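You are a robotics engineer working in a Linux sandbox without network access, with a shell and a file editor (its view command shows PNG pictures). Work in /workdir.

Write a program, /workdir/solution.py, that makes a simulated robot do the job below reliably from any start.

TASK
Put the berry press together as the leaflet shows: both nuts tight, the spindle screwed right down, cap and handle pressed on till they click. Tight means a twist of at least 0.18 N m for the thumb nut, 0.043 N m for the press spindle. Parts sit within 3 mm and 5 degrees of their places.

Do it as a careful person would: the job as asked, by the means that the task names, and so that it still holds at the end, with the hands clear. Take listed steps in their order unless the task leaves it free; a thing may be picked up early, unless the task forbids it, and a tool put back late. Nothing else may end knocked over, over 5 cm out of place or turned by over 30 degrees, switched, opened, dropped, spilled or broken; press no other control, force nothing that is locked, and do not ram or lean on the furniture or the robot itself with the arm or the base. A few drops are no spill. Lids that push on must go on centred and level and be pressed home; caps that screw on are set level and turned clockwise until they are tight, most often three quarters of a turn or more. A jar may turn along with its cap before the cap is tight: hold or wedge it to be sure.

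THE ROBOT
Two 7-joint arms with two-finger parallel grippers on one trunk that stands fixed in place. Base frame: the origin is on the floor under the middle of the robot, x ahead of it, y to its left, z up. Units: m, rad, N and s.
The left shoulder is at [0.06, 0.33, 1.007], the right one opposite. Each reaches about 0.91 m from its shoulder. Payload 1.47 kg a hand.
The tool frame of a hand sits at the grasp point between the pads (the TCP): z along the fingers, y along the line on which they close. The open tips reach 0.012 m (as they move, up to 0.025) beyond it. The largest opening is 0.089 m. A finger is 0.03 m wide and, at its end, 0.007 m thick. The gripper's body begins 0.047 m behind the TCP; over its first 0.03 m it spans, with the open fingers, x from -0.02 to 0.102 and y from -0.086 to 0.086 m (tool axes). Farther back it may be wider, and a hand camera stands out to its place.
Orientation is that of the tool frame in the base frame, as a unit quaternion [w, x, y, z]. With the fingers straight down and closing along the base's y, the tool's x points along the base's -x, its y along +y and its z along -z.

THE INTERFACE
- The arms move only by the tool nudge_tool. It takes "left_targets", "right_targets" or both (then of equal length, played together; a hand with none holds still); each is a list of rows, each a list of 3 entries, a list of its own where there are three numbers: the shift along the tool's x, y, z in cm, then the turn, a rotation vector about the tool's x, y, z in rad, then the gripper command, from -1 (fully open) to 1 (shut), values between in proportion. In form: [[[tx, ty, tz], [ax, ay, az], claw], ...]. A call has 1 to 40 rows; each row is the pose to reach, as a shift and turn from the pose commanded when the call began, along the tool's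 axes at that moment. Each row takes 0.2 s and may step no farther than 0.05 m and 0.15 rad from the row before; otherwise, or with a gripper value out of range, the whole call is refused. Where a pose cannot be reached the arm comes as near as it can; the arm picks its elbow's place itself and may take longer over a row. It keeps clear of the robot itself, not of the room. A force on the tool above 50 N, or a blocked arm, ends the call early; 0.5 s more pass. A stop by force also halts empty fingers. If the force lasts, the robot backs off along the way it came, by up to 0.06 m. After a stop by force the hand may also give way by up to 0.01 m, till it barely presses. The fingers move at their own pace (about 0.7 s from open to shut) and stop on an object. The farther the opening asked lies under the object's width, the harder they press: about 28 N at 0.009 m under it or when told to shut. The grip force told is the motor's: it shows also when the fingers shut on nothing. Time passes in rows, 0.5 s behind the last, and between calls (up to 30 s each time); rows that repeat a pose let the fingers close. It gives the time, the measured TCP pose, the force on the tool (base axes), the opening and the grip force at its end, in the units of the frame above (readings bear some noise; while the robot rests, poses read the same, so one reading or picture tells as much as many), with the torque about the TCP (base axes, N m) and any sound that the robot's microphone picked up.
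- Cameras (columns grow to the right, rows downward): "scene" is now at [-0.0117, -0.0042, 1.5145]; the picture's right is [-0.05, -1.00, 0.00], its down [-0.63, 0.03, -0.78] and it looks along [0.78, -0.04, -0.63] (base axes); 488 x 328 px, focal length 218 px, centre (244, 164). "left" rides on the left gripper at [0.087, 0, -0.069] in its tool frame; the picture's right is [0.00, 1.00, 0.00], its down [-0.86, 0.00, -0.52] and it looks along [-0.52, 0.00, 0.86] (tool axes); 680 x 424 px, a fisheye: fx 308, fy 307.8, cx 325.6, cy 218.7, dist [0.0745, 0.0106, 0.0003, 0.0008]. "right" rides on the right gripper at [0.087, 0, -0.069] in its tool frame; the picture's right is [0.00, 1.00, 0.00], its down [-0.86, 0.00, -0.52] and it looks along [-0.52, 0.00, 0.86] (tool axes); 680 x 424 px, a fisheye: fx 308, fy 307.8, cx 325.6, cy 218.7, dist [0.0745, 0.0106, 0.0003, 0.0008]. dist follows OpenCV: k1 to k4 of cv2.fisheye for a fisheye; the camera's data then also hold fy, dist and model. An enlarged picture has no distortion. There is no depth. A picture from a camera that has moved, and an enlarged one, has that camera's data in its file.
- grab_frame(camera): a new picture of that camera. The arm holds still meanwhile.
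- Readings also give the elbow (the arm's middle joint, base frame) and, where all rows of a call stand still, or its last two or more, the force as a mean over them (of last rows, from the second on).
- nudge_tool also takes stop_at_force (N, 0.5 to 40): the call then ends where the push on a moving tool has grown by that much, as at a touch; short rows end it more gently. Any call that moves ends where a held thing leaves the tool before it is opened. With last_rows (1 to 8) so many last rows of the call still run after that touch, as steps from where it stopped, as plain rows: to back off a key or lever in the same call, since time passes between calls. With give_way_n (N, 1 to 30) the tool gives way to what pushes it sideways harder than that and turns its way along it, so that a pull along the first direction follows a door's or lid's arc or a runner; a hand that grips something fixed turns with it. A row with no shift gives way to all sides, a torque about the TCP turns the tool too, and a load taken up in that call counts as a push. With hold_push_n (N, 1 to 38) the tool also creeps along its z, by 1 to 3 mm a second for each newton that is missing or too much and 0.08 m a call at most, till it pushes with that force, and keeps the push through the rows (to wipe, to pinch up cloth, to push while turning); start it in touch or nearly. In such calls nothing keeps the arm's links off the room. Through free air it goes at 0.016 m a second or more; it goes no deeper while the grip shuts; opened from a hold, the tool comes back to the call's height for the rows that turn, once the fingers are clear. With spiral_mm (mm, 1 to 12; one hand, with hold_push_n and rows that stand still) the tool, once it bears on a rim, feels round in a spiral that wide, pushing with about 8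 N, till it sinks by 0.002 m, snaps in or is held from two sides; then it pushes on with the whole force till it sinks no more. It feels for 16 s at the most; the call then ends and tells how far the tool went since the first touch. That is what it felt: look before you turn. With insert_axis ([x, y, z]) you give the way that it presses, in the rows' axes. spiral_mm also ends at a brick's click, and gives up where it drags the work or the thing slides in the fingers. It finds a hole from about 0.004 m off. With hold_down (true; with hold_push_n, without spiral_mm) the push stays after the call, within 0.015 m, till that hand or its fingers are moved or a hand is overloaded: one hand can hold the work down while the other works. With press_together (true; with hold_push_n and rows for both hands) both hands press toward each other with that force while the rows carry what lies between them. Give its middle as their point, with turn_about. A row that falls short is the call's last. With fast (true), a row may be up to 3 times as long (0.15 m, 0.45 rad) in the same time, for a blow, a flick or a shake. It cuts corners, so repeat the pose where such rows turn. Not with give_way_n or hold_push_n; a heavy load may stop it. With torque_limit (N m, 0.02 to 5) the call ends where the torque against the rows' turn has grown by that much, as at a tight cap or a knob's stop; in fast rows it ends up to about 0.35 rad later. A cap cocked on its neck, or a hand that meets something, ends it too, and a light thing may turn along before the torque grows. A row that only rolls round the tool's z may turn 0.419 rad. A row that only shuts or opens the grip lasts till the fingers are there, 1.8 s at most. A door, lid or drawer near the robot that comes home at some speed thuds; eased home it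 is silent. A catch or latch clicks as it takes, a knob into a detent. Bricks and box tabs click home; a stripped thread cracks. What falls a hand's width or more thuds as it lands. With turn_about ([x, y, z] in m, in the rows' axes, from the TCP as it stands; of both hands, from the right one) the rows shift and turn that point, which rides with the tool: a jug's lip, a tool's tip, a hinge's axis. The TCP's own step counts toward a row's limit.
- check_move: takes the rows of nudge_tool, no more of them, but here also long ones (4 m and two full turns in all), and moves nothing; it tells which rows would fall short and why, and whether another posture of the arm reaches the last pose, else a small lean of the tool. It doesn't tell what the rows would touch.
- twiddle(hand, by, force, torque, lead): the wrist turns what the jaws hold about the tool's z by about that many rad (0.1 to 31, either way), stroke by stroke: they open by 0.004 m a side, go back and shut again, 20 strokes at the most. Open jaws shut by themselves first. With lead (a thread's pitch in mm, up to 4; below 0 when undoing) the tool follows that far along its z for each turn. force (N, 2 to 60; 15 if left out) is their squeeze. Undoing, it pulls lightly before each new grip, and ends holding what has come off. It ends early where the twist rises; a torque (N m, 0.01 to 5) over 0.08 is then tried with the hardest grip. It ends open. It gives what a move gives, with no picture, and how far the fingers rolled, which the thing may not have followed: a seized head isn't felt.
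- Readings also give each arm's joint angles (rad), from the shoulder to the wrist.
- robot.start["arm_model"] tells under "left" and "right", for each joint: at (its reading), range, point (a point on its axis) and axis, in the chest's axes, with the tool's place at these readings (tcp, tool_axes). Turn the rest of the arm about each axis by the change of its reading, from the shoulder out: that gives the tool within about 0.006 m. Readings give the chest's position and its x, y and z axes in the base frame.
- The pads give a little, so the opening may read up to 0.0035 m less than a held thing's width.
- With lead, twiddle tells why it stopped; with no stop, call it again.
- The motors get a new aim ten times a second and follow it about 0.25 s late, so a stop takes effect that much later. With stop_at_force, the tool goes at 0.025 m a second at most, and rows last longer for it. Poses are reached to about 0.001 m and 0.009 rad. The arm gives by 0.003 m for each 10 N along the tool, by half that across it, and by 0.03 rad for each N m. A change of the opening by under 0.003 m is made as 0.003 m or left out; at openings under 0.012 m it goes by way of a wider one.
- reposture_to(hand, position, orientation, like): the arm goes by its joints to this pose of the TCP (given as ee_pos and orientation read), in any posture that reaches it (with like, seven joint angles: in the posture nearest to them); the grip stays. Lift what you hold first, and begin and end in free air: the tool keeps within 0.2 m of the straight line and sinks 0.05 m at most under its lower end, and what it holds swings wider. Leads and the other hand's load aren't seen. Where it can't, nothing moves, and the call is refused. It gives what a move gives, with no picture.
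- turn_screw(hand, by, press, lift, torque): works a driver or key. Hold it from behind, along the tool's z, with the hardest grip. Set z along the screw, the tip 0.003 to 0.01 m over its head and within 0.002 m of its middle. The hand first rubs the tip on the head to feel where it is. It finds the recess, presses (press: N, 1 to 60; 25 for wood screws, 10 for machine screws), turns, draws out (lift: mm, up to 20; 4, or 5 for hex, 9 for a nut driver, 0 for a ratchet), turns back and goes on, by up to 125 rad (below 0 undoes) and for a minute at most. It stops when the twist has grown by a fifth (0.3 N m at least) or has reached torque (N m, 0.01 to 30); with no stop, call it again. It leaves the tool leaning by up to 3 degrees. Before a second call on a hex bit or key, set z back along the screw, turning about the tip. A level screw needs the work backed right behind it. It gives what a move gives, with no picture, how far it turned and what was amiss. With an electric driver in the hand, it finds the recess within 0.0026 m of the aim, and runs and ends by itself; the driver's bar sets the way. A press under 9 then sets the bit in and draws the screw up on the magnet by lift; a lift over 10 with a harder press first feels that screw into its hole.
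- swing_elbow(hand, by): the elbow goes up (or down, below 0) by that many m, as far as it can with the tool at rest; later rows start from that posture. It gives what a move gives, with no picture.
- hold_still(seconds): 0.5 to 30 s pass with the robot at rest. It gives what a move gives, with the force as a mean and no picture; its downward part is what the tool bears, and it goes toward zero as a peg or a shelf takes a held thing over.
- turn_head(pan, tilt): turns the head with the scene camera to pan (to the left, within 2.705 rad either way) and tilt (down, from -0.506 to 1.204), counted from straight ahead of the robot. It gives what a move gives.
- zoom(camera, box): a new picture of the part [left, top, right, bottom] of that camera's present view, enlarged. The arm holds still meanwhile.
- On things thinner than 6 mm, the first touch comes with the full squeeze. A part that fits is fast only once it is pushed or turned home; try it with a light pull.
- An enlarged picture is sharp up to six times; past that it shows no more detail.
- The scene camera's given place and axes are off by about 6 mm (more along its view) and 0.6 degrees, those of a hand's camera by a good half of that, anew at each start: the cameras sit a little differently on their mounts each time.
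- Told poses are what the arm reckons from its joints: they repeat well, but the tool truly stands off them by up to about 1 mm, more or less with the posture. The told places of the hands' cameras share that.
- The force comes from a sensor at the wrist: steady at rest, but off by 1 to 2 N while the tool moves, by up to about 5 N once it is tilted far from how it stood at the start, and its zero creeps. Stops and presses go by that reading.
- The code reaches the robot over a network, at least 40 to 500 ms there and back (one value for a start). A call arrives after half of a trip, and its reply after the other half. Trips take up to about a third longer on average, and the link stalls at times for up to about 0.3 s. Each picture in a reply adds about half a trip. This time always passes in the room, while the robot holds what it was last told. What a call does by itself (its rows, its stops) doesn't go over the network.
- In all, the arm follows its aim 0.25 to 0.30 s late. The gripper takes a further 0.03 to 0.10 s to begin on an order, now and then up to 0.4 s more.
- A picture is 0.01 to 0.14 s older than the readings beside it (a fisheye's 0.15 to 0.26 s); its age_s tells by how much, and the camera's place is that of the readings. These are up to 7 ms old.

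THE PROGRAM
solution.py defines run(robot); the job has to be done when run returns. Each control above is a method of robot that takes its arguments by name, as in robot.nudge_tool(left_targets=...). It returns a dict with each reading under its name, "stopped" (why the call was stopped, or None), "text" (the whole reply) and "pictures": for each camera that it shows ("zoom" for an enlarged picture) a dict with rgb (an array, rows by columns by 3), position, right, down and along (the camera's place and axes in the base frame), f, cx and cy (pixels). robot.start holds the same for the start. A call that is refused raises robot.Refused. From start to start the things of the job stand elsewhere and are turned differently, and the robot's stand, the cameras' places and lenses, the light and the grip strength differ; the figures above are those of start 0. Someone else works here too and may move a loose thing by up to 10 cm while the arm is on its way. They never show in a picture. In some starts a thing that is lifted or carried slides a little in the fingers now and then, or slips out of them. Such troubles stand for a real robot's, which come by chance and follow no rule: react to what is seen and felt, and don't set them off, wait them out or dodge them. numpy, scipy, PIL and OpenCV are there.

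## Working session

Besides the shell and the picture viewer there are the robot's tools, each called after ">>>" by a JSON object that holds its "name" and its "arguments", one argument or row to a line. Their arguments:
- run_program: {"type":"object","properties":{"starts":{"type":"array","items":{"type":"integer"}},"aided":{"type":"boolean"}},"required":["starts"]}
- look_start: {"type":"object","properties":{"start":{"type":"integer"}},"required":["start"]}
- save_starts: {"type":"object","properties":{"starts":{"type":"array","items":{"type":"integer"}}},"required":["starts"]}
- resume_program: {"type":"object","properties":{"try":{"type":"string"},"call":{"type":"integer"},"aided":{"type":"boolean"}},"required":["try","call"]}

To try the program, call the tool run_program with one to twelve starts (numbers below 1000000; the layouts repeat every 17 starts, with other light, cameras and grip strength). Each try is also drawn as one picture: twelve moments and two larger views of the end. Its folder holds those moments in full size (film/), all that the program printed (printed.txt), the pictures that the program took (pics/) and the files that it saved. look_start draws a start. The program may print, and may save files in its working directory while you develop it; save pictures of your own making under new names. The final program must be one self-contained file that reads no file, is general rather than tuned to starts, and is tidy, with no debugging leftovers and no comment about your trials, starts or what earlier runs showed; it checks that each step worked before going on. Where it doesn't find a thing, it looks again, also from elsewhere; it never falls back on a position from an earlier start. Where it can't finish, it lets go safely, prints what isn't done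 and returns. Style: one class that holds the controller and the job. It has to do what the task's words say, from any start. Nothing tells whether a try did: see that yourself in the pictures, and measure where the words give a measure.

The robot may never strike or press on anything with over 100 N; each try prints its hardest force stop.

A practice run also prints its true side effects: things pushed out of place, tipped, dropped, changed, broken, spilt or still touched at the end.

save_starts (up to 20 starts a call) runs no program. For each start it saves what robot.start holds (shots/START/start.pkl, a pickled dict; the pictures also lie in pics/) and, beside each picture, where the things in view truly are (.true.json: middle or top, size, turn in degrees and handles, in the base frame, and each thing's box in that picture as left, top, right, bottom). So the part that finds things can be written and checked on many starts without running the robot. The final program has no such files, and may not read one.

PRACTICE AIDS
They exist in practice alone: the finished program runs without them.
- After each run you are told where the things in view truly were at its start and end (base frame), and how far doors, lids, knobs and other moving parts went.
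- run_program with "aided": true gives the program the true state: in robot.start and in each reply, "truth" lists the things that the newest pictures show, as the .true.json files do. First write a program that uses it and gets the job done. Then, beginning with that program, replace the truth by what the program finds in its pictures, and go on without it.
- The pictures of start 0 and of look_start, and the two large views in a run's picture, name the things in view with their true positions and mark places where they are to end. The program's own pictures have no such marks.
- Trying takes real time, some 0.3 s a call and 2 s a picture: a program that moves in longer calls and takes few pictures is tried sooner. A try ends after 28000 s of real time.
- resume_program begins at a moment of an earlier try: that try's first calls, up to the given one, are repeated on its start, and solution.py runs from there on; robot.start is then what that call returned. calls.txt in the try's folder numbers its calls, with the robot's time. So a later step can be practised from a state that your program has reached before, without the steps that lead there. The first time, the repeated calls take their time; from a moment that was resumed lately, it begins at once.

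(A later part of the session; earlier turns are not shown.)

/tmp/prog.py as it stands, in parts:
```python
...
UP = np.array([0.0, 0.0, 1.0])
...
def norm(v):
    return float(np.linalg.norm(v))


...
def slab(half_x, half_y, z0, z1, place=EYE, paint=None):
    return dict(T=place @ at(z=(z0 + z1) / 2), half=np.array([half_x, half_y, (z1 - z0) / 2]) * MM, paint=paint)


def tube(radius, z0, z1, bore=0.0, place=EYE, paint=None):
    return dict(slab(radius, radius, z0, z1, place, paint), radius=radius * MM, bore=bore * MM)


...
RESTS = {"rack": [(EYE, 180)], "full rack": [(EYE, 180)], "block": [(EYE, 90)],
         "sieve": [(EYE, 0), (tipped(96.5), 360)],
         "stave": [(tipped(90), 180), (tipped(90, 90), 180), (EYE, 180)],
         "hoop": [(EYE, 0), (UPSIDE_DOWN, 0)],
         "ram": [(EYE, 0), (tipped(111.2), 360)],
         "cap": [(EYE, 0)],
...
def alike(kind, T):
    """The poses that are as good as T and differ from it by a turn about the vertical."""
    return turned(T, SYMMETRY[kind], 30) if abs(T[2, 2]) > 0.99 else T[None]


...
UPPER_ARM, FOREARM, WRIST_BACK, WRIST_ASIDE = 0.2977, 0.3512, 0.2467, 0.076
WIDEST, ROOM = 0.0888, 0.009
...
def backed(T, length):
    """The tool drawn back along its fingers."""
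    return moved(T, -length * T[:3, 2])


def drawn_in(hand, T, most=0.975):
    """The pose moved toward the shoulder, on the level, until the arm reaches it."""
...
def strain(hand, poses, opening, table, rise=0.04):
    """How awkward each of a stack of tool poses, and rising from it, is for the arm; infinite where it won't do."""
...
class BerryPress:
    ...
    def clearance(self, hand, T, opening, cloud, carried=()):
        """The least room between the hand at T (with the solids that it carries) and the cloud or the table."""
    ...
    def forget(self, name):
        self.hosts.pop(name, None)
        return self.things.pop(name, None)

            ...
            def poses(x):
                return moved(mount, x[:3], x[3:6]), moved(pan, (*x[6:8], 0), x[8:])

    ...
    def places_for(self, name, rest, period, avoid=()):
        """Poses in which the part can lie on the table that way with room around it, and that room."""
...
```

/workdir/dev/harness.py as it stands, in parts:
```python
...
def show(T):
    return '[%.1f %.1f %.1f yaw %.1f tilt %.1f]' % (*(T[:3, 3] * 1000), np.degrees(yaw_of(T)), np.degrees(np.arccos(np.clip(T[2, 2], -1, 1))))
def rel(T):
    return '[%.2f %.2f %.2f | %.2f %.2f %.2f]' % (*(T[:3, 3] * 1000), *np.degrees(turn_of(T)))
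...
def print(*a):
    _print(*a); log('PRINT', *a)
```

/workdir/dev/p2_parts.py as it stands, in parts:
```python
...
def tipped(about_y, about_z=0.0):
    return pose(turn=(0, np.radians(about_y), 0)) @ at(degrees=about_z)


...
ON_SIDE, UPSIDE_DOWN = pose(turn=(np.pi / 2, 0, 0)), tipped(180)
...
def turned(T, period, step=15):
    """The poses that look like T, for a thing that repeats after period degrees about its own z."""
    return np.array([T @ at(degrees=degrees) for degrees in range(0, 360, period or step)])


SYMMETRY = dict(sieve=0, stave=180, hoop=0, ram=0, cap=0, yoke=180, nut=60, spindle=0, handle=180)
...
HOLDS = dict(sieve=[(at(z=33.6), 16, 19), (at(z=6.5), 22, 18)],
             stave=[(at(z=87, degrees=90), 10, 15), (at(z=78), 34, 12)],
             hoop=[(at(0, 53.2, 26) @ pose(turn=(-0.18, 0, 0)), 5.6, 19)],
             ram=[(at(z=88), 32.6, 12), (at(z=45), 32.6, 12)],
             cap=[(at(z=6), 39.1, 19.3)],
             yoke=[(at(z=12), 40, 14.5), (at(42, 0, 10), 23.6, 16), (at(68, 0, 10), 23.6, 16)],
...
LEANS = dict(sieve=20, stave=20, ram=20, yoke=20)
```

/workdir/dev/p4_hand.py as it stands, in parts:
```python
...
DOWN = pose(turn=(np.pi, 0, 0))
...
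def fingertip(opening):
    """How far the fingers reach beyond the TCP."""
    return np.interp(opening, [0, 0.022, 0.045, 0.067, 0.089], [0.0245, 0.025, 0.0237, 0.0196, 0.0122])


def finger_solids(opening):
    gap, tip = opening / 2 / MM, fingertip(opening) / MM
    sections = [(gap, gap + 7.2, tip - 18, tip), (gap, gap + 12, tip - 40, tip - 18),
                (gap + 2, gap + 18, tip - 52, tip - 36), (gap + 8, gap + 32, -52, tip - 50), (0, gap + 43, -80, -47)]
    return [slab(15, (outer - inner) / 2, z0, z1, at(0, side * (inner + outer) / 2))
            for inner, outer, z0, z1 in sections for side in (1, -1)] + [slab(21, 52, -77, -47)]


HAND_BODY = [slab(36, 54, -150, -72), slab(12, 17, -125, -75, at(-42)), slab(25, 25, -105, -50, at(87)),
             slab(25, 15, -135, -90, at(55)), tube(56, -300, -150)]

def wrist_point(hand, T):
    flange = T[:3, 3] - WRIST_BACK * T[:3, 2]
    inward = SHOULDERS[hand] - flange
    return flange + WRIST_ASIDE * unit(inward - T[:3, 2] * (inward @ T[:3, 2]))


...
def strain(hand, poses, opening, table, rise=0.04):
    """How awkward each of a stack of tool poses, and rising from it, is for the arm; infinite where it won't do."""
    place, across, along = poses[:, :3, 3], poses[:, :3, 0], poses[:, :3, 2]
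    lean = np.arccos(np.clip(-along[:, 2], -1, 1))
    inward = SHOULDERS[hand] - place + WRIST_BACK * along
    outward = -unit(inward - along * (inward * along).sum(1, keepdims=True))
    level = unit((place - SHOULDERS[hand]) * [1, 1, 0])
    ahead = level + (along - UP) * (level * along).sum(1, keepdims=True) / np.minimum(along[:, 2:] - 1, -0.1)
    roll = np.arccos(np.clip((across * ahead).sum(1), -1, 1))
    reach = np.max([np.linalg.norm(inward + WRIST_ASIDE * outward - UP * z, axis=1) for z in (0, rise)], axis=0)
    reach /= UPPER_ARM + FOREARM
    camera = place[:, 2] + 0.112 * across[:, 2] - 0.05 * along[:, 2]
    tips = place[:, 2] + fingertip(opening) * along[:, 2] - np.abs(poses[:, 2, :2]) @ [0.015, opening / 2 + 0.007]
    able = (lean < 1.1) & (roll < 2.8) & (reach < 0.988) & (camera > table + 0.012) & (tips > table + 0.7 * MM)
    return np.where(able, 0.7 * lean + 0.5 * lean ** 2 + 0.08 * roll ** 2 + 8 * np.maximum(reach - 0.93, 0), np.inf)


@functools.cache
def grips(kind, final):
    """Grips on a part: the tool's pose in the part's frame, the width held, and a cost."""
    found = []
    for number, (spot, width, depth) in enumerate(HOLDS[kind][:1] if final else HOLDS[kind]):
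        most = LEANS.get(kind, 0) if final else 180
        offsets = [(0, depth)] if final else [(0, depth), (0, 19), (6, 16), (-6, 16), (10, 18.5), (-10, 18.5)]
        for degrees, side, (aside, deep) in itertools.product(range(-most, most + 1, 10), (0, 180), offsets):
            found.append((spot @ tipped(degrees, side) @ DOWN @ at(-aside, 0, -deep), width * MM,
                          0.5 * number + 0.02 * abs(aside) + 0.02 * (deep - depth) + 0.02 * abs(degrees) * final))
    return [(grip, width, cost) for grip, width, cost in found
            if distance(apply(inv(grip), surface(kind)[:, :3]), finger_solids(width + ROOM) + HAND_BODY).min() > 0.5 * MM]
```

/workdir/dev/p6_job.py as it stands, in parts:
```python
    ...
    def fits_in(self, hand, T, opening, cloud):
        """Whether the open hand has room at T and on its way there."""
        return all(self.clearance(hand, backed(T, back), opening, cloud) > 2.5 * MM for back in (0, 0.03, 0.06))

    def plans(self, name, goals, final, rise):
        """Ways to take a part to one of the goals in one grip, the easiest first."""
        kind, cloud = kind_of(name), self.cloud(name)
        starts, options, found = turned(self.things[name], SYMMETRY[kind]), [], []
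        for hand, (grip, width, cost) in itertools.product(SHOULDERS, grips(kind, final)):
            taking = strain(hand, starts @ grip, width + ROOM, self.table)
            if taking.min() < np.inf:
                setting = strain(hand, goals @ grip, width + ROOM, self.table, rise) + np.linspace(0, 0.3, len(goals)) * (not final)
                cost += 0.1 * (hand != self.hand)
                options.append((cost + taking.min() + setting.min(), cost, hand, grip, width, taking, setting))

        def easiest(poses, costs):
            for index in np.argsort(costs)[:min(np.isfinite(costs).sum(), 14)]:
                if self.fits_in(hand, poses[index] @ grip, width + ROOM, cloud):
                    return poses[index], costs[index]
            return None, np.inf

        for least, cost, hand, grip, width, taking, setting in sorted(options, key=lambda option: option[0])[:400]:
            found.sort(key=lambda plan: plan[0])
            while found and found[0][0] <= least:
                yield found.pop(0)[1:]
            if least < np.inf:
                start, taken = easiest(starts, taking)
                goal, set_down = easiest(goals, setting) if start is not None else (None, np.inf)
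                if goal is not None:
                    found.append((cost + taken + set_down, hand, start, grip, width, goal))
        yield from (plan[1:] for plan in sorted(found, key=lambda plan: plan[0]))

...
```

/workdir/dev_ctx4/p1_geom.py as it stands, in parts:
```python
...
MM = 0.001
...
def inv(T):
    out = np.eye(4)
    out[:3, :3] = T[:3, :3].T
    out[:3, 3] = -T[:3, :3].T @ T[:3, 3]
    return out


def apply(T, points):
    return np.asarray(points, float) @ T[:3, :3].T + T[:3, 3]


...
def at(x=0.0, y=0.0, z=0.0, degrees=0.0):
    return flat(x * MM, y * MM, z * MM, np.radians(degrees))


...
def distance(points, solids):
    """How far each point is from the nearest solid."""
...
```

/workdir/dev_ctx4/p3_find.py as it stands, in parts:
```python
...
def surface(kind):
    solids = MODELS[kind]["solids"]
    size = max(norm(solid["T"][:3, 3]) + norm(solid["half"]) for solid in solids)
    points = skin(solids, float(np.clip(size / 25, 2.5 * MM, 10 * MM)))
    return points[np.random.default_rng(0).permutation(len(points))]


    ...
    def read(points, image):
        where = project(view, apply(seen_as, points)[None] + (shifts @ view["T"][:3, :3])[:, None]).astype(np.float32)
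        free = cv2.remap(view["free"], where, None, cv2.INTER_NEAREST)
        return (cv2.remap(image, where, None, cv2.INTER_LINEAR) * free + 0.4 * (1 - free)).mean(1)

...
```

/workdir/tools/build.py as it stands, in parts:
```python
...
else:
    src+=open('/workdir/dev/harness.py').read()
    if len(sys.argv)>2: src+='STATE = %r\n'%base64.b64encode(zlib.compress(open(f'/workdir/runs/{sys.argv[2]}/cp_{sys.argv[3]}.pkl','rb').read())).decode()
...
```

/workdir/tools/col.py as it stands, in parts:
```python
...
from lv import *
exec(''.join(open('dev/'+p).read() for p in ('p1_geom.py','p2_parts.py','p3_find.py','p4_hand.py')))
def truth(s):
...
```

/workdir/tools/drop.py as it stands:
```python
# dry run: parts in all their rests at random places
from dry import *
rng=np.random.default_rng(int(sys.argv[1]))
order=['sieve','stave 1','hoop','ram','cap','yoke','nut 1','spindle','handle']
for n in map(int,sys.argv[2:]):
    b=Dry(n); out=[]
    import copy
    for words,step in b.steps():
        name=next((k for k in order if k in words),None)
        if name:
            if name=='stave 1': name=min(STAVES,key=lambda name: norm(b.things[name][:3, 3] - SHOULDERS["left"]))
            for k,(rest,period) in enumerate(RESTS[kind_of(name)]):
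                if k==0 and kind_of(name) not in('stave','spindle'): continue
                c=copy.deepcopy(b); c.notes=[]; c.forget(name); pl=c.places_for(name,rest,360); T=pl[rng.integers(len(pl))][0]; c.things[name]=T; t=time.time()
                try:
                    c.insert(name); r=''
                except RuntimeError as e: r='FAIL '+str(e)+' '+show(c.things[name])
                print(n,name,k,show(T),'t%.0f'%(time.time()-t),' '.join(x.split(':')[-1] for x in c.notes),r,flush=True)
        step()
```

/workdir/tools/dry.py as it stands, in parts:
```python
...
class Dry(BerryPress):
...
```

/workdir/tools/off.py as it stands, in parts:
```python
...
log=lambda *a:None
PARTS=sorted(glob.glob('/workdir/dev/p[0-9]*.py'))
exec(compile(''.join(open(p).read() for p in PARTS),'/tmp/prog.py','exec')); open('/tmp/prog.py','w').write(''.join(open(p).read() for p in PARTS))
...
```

```bash
cd /workdir; cat > tools/ed.py <<'E'
def sub(path,old,new):
    s=open(path).read(); assert s.count(old)==1,(path,s.count(old),old[:60]); open(path,'w').write(s.replace(old,new))
def between(path,a,b,new):
    s=open(path).read(); i=s.index(a); j=s.index(b,i) if b else len(s); open(path,'w').write(s[:i]+new+s[j:])
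P1,P2,P3,P4,P5,P6,P7,H=['/workdir/dev/'+n for n in('p1_geom.py','p2_parts.py','p3_find.py','p4_hand.py','p5_robot.py','p6_job.py','p7_steps.py','harness.py')]
E
cd tools; python3 - <<'E'
from ed import *
between(P4,'@functools.cache\ndef grips',None,'''@functools.cache
def grips(kind, final):
    """Grips on a part: the tool's pose in the part's frame, the width held, and a cost.

    A leaning finger gets down to a low part only with its corner, so the spot may lie off the pad's middle."""
    found = []
    for number, (spot, width, depth) in enumerate(HOLDS[kind][:1] if final else HOLDS[kind]):
        most, tip = LEANS.get(kind, 0) if final else 180, fingertip(width * MM) / MM
        offsets = [(0, depth)]
        if not final:
            offsets += [(0, tip - 6), (0, tip - 3.5)] + [(side * aside, tip - back) for side in (1, -1)
                                                         for aside, back in ((6, 9), (10, 6.5), (10, 4.5), (12, 3))]
        for degrees, side, (aside, deep) in itertools.product(range(-most, most + 1, 10), (0, 180), offsets):
            found.append((spot @ tipped(degrees, side) @ DOWN @ at(-aside, 0, -deep), width * MM,
                          0.5 * number + 0.02 * abs(aside) + 0.02 * abs(deep - depth) + 0.02 * abs(degrees) * final))
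    return [(grip, width, cost) for grip, width, cost in found
            if distance(apply(inv(grip), surface(kind)[:, :3]), finger_solids(width + 3 * MM) + HAND_BODY).min() > 0]
''')
sub(P6,'''        starts, options, found = turned(self.things[name], SYMMETRY[kind]), [], []
''','''        starts, options, found = turned(self.things[name], SYMMETRY[kind]), [], []
        if kind == "stave":
            starts = np.vstack([starts, starts @ at(z=95) @ UPSIDE_DOWN])
''')
E
export OMP_NUM_THREADS=1 OPENBLAS_NUM_THREADS=1; sed -i "s/order=\[.*/order=['sieve','stave 1','ram','spindle']/" drop.py; python3 -c "
from off import *
for k in HOLDS: print(k,len(grips(k,True)),len(grips(k,False)))"; (python3 drop.py 1 14 0 3 > /tmp/d1.txt &  python3 drop.py 2 12 5 8 > /tmp/d2.txt; wait); cat /tmp/d1.txt /tmp/d2.txt | cut -c1-170
```

```text
sieve 10 1310
stave 10 1348
hoop 2 66
ram 10 1003
cap 2 814
yoke 10 1245
nut 2 814
spindle 2 2064
handle 2 790
14 sieve 1 [650.0 175.0 752.8 yaw 150.0 tilt 96.5] t4  FAIL no grip was found on the sieve [650.0 175.0 752.8 yaw 150.0 tilt 96.5]
14 stave 7 0 [650.0 525.0 745.5 yaw 150.0 tilt 90.0] t3 l30 l0 
14 stave 7 1 [500.0 525.0 757.5 yaw -0.0 tilt 90.0] t1 l60 l0 
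14 stave 7 2 [625.0 -500.0 740.5 yaw -30.0 tilt 0.0] t0 r0 
14 ram 1 [575.0 525.0 791.6 yaw 0.0 tilt 111.2] t8 l1 l53 l0 
14 spindle 0 [625.0 -275.0 746.8 yaw 30.0 tilt 82.7] t4 r27 l0 
0 sieve 1 [775.0 0.0 750.5 yaw -90.0 tilt 96.5] t2  FAIL no grip was found on the sieve [775.0 0.0 750.5 yaw -90.0 tilt 96.5]
0 stave 3 0 [650.0 175.0 743.1 yaw -30.0 tilt 90.0] t1 TIGHT-13@24/25 l40 r0 
0 stave 3 1 [675.0 25.0 755.1 yaw 150.0 tilt 90.0] t4 l0 l30 l0 
0 stave 3 2 [700.0 50.0 738.1 yaw 90.0 tilt 0.0] t0 l0 
0 ram 1 [650.0 -400.0 789.2 yaw -60.0 tilt 111.2] t4 r1 l61 l0 
0 spindle 0 [700.0 -75.0 744.4 yaw 120.0 tilt 82.7] t11 l3 l3 l23 l0 
3 sieve 1 [400.0 -175.0 751.5 yaw 90.0 tilt 96.5] t2  FAIL no grip was found on the sieve [400.0 -175.0 751.5 yaw 90.0 tilt 96.5]
3 stave 2 0 [775.0 275.0 744.1 yaw -90.0 tilt 90.0] t6 l20 r0 r50 l0 
3 stave 2 1 [750.0 -50.0 756.1 yaw 150.0 tilt 90.0] t1 r50 r0 
3 stave 2 2 [775.0 -150.0 739.1 yaw 120.0 tilt 0.0] t0 r10 
3 ram 1 [550.0 -425.0 790.2 yaw -150.0 tilt 111.2] t1 r61 r0 
3 spindle 0 [575.0 -450.0 745.4 yaw 180.0 tilt 82.7] t1 r43 l0 
12 sieve 1 [425.0 -500.0 748.6 yaw -60.0 tilt 96.5] t4  FAIL no grip was found on the sieve [425.0 -500.0 748.6 yaw -60.0 tilt 96.5]
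12 stave 8 0 [775.0 -325.0 741.2 yaw 60.0 tilt 90.0] t5 r10 r30 l0 
12 stave 8 1 [450.0 525.0 753.2 yaw 120.0 tilt 90.0] t1 l60 l0 
12 stave 8 2 [575.0 400.0 736.2 yaw 90.0 tilt 0.0] t0 l0 
12 ram 1 [600.0 400.0 787.3 yaw 120.0 tilt 111.2] t5 l61 l0 
12 spindle 0 [750.0 -400.0 742.5 yaw -90.0 tilt 82.7] t4 r35 l0 
5 sieve 1 [500.0 -500.0 753.1 yaw 150.0 tilt 96.5] t2  FAIL no grip was found on the sieve [500.0 -500.0 753.1 yaw 150.0 tilt 96.5]
5 stave 4 0 [750.0 475.0 745.7 yaw 0.0 tilt 90.0] t1 l40 l0 
5 stave 4 1 [575.0 500.0 757.7 yaw 180.0 tilt 90.0] t1 l30 l0 
5 stave 4 2 [425.0 400.0 740.7 yaw -150.0 tilt 0.0] t0 l0 
5 ram 1 [725.0 100.0 791.8 yaw -90.0 tilt 111.2] t1 r51 r0 
5 spindle 0 [775.0 -300.0 747.0 yaw -120.0 tilt 82.7] t1 r43 r0 
8 sieve 1 [750.0 325.0 758.7 yaw -30.0 tilt 96.5] t2  FAIL no grip was found on the sieve [750.0 325.0 758.7 yaw -30.0 tilt 96.5]
8 stave 5 0 [375.0 250.0 751.3 yaw 60.0 tilt 90.0] t1 l30 l0 
8 stave 5 1 [675.0 -150.0 763.3 yaw 30.0 tilt 90.0] t2 r30 r0 
8 stave 5 2 [625.0 425.0 746.3 yaw 0.0 tilt 0.0] t0 l0 
8 ram 1 [775.0 425.0 797.4 yaw 180.0 tilt 111.2] t1 l51 l0 
8 spindle 0 [425.0 475.0 752.6 yaw 90.0 tilt 82.7] t1 l33 r0 
```

```bash
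cd /workdir/tools; cat > t5.py <<'E'
from dry import *
b=Dry(3); name='sieve'; b.forget(name); pl=b.places_for(name,*RESTS[name][1]); P=np.array([T for T,_ in pl]); U=np.array([T for T0,_ in b.places_for(name,*RESTS[name][0])[::20] for T in alike(name,T0)])
n=0
for g,w,c in grips(name,False):
    a=strain('right',P@g,w+ROOM,b.table); u=strain('right',U@g,w+ROOM,b.table)
    if np.isfinite(a).any() and np.isfinite(u).any(): print(rel(inv(g)),w,c,np.isfinite(a).mean(),a.min(),u.min())
    elif np.isfinite(a).any() and abs(g[2,2])>0.4 and abs(g[1,1])>0.9 and w<0.02: print('pick only',show(g),rel(inv(g)@at(z=33.6)))
E
python3 t5.py | head -40
```

```text
pick only [-18.8 0.0 21.0 yaw 180.0 tilt 30.0] [-10.00 0.00 20.36 | -46.59 0.00 -173.87]
pick only [-21.3 0.0 20.7 yaw 180.0 tilt 30.0] [-12.00 0.00 21.86 | -46.59 0.00 -173.87]
pick only [-20.7 0.0 24.4 yaw 180.0 tilt 40.0] [-10.00 0.00 20.36 | -61.56 0.00 -169.14]
pick only [-23.2 0.0 24.6 yaw 180.0 tilt 40.0] [-12.00 0.00 21.86 | -61.56 0.00 -169.14]
pick only [-22.0 0.0 28.2 yaw 180.0 tilt 50.0] [-10.00 -0.00 20.36 | -76.07 0.00 -163.14]
pick only [-24.5 0.0 28.7 yaw 180.0 tilt 50.0] [-12.00 -0.00 21.86 | -76.07 0.00 -163.14]
pick only [-24.5 -0.0 28.7 yaw 0.0 tilt 50.0] [12.00 -0.00 21.86 | 0.00 -50.00 -0.00]
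pick only [-22.6 0.0 32.1 yaw 180.0 tilt 60.0] [-10.00 0.00 20.36 | -90.00 0.00 -155.88]
pick only [-24.9 0.0 33.1 yaw 180.0 tilt 60.0] [-12.00 0.00 21.86 | -90.00 0.00 -155.88]
pick only [-22.6 -0.0 32.1 yaw 0.0 tilt 60.0] [10.00 0.00 20.36 | 0.00 -60.00 -0.00]
pick only [-24.9 -0.0 33.1 yaw 0.0 tilt 60.0] [12.00 -0.00 21.86 | 0.00 -60.00 -0.00]
pick only [-22.6 -0.0 35.1 yaw 0.0 tilt 120.0] [-10.00 0.00 20.36 | -0.00 -120.00 -0.00]
pick only [-24.9 -0.0 34.1 yaw 0.0 tilt 120.0] [-12.00 0.00 21.86 | -0.00 -120.00 -0.00]
pick only [-22.0 -0.0 39.0 yaw 0.0 tilt 130.0] [-10.00 -0.00 20.36 | -0.00 -130.00 -0.00]
pick only [-24.5 -0.0 38.5 yaw 0.0 tilt 130.0] [-12.00 -0.00 21.86 | -0.00 -130.00 -0.00]
pick only [-19.5 -0.0 41.2 yaw 0.0 tilt 140.0] [-10.00 -0.00 18.36 | -0.00 -140.00 -0.00]
pick only [-20.7 -0.0 42.8 yaw 0.0 tilt 140.0] [-10.00 -0.00 20.36 | -0.00 -140.00 -0.00]
pick only [-23.2 -0.0 42.6 yaw 0.0 tilt 140.0] [-12.00 0.00 21.86 | -0.00 -140.00 -0.00]
```

```bash
cd /workdir/tools; python3 - <<'E'
from ed import *
between(P4,'HAND_BODY = ','\n\ndef wrist_point','''HAND_BODY = [slab(36, 54, -150, -72), slab(12, 17, -125, -75, at(-42)), slab(21, 25, -80, -47, at(83)),
             slab(25, 25, -105, -62, at(87)), slab(25, 15, -135, -90, at(55)), tube(56, -300, -150)]
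''')
sub(P4,'camera = place[:, 2] + 0.112 * across[:, 2] - 0.05 * along[:, 2]','camera = place[:, 2] + 0.104 * across[:, 2] - 0.047 * along[:, 2] - 0.025 * np.abs(poses[:, 2, 1])')
sub(P4,'(camera > table + 0.012)','(camera > table + 0.007)')
E
export OMP_NUM_THREADS=1 OPENBLAS_NUM_THREADS=1; (python3 drop.py 1 14 0 3 > /tmp/d1.txt &  python3 drop.py 2 12 5 8 > /tmp/d2.txt; wait); cat /tmp/d1.txt /tmp/d2.txt | grep "sieve\|TIGHT\|FAIL" | cut -c1-170
```

```text
14 sieve 1 [650.0 175.0 752.8 yaw 150.0 tilt 96.5] t3 l56 l0 
0 sieve 1 [775.0 0.0 750.5 yaw -90.0 tilt 96.5] t3 r22 r56 r0 
0 stave 3 0 [650.0 175.0 743.1 yaw -30.0 tilt 90.0] t1 TIGHT-13@24/25 l40 l0 
3 sieve 1 [400.0 -175.0 751.5 yaw 90.0 tilt 96.5] t1 l56 l0 
12 sieve 1 [425.0 -500.0 748.6 yaw -60.0 tilt 96.5] t3 r37 l0 
5 sieve 1 [500.0 -500.0 753.1 yaw 150.0 tilt 96.5] t1 r56 r0 
8 sieve 1 [750.0 325.0 758.7 yaw -30.0 tilt 96.5] t4 l4 r56 r0 
```

```bash
cd /workdir/tools; python3 - <<'E'
from ed import *
sub(P4,'''    reach = np.max([np.linalg.norm(inward + WRIST_ASIDE * outward - UP * z, axis=1) for z in (0, rise)], axis=0)
''','''    reach = np.max([np.linalg.norm(inward + WRIST_ASIDE * outward - shift, axis=1) for shift in (0, UP * rise, -rise * along)], axis=0)
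''')
sub(P6,'''        return all(self.clearance(hand, backed(T, back), opening, cloud) > 2.5 * MM for back in (0, 0.03, 0.06))
''','''        ways = T, backed(T, 0.03), drawn_in(hand, backed(T, 0.06), 0.985)
        return all(self.clearance(hand, way, opening, cloud) > 2.5 * MM for way in ways)
''')
E
export OMP_NUM_THREADS=1 OPENBLAS_NUM_THREADS=1; (python3 dry.py 0 1 2 3 4 5 6 7 8 > /tmp/d1.txt &  python3 dry.py 9 10 11 12 13 14 15 16 > /tmp/d2.txt; wait); cat /tmp/d1.txt /tmp/d2.txt | sed 's/hoop:l10 ram:l0 cap:.0//' | cut -c1-300
```

```text
0 t23 short 0 sieve:r0 pull r [-124.  -40.] sieve:r0  yoke:r10 nut1:r10 nut1:r0 nut2:r0 nut2:l0 spindle:r15 spindle:r3 spindle:r33 spindle:l0 handle:r0
1 t15 short 0 pull l [-49.  10.] sieve:r10  yoke:r0 nut1:r0 nut2:r0 spindle:r8 spindle:r43 spindle:r0 handle:r0
2 t8 short 0 pull l [-98.  21.] sieve:r0  yoke:r0 nut1:r0 nut2:r0 nut2:l0 spindle:l32 spindle:l0 handle:r0
3 t17 short 0 pull r [-38. -12.] sieve:l0  yoke:r0 nut1:r0 nut2:r0 nut2:l0 spindle:r8 spindle:r27 spindle:l0 handle:r0
4 t14 short 0 spindle:r2 pull l [-47. -65.] sieve:r10 s5:l20  yoke:r30 yoke:r0 nut1:r0 nut2:r0 spindle:r22 spindle:r0 handle:r0
5 t12 short 0 pull l [-98.  21.] sieve:r10 TIGHT2@28/32 s6:l20 s5:l20  yoke:r0 nut1:r0 nut2:r0 spindle:r8 spindle:r33 spindle:r0 handle:r0
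6 t6 short 0 pull l [ -8. -18.] sieve:r0 s5:l20  yoke:r0 nut1:r0 nut2:r0 spindle:r32 spindle:r0 handle:r0
7 t9 short 0 pull l [-29.   9.] sieve:r0  yoke:r0 nut1:r0 nut2:r0 spindle:r2 spindle:r23 spindle:r0 handle:r0
8 t11 short 0 pull l [-18.   8.] sieve:r0 TIGHT2@28/32  yoke:r0 nut1:r0 nut2:r0 spindle:r8 spindle:r33 spindle:r0 handle:r0
9 t23 short 0 pull r [-40.  45.] pull l [-4. -9.] sieve:r10 sieve:l0 s8:l20  yoke:r0 nut1:r0 nut2:r0 nut2:l0 spindle:r8 spindle:r33 spindle:l0 handle:l0
10 t17 short 0 hoop:l10 pull l [-74. -67.] pull r [-9. 29.] sieve:r0 s1:l20  yoke:r20 yoke:r0 nut1:r0 nut2:r0 nut2:l0 spindle:r32 spindle:l0 handle:r0
11 t10 short 0 pull r [-57. -19.] sieve:r20  yoke:r0 nut1:r0 nut2:r30 nut2:l0 spindle:r22 spindle:l0 handle:r0
12 t9 short 0 pull l [-119.   53.] sieve:r0 s2:l20 s1:l20  yoke:r0 nut1:r0 nut2:r0 nut2:l0 spindle:r0 handle:r0
13 t8 short 0 pull r [-152.  -49.] sieve:r0  yoke:r0 nut1:r0 nut2:r0 spindle:r26 TIGHT-2@3/25 spindle:r0 handle:r0
14 t13 short 13 pull l [-40.  45.] pull l [ -4. -40.] sieve:r0 s3:l40 s2:l40 s4:l10 s1:l10 s1:l20 hoop:l10 ram:l10 cap:r0 yoke:r20 yoke:r0 nut1:r20 nut1:l0 nut2:r0 nut2:l0 spindle:r42 spindle:l0 handle:r0
15 t6 short 0 sieve:r0  yoke:r0 nut1:r0 nut2:r0 spindle:r32 spindle:r0 handle:r0
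16 t11 short 0 pull l [-57.  19.] sieve:r10  yoke:r0 nut1:r0 nut2:r0 spindle:r15 spindle:r33 spindle:r0 handle:r0
```

```bash
cd /workdir; ls; ls dev tools runs | head -150; wc -l dev/p*.py
```

```text
dev
dev_ctx4
pics
runs
shots
solution.py
start0
tools
v
dev:
base0.py
e1.py
e10.py
e11.py
e2.py
e3.py
e4.py
e5.py
e6.py
e7.py
e8.py
e9.py
harness.py
p1_geom.py
p2_parts.py
p3_find.py
p4_hand.py
p5_robot.py
p6_job.py
p7_steps.py

runs:
002_start1
003_start1
004_start1
005_start2
006_start16
007_start16
008_start16
010_start1
010_start4
011_start22
011_start24
011_start25
011_start26
011_start28
011_start31
011_start33
011_start34
012_start0
013_start0
014_start0
015_start0
016_start0
017_start0
018_start18
018_start19
018_start20
018_start21
018_start23
018_start27
018_start29
018_start30
018_start32
019_start35
019_start38
019_start48
019_start63
020_start35
020_start38
020_start48
020_start63

tools:
build.py
cal16.py
cal2.py
col.py
col2.py
col3.py
det.py
dims.py
drop.py
dry.py
ed.py
kin0.py
lv.py
mont.py
off.py
ov.py
panm.py
sl.sh
t1.py
t2.py
t3.py
t4.py
t5.py
util.py
  263 dev/p1_geom.py
  194 dev/p2_parts.py
  174 dev/p3_find.py
  113 dev/p4_hand.py
  377 dev/p5_robot.py
  428 dev/p6_job.py
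  156 dev/p7_steps.py
 1705 total
```

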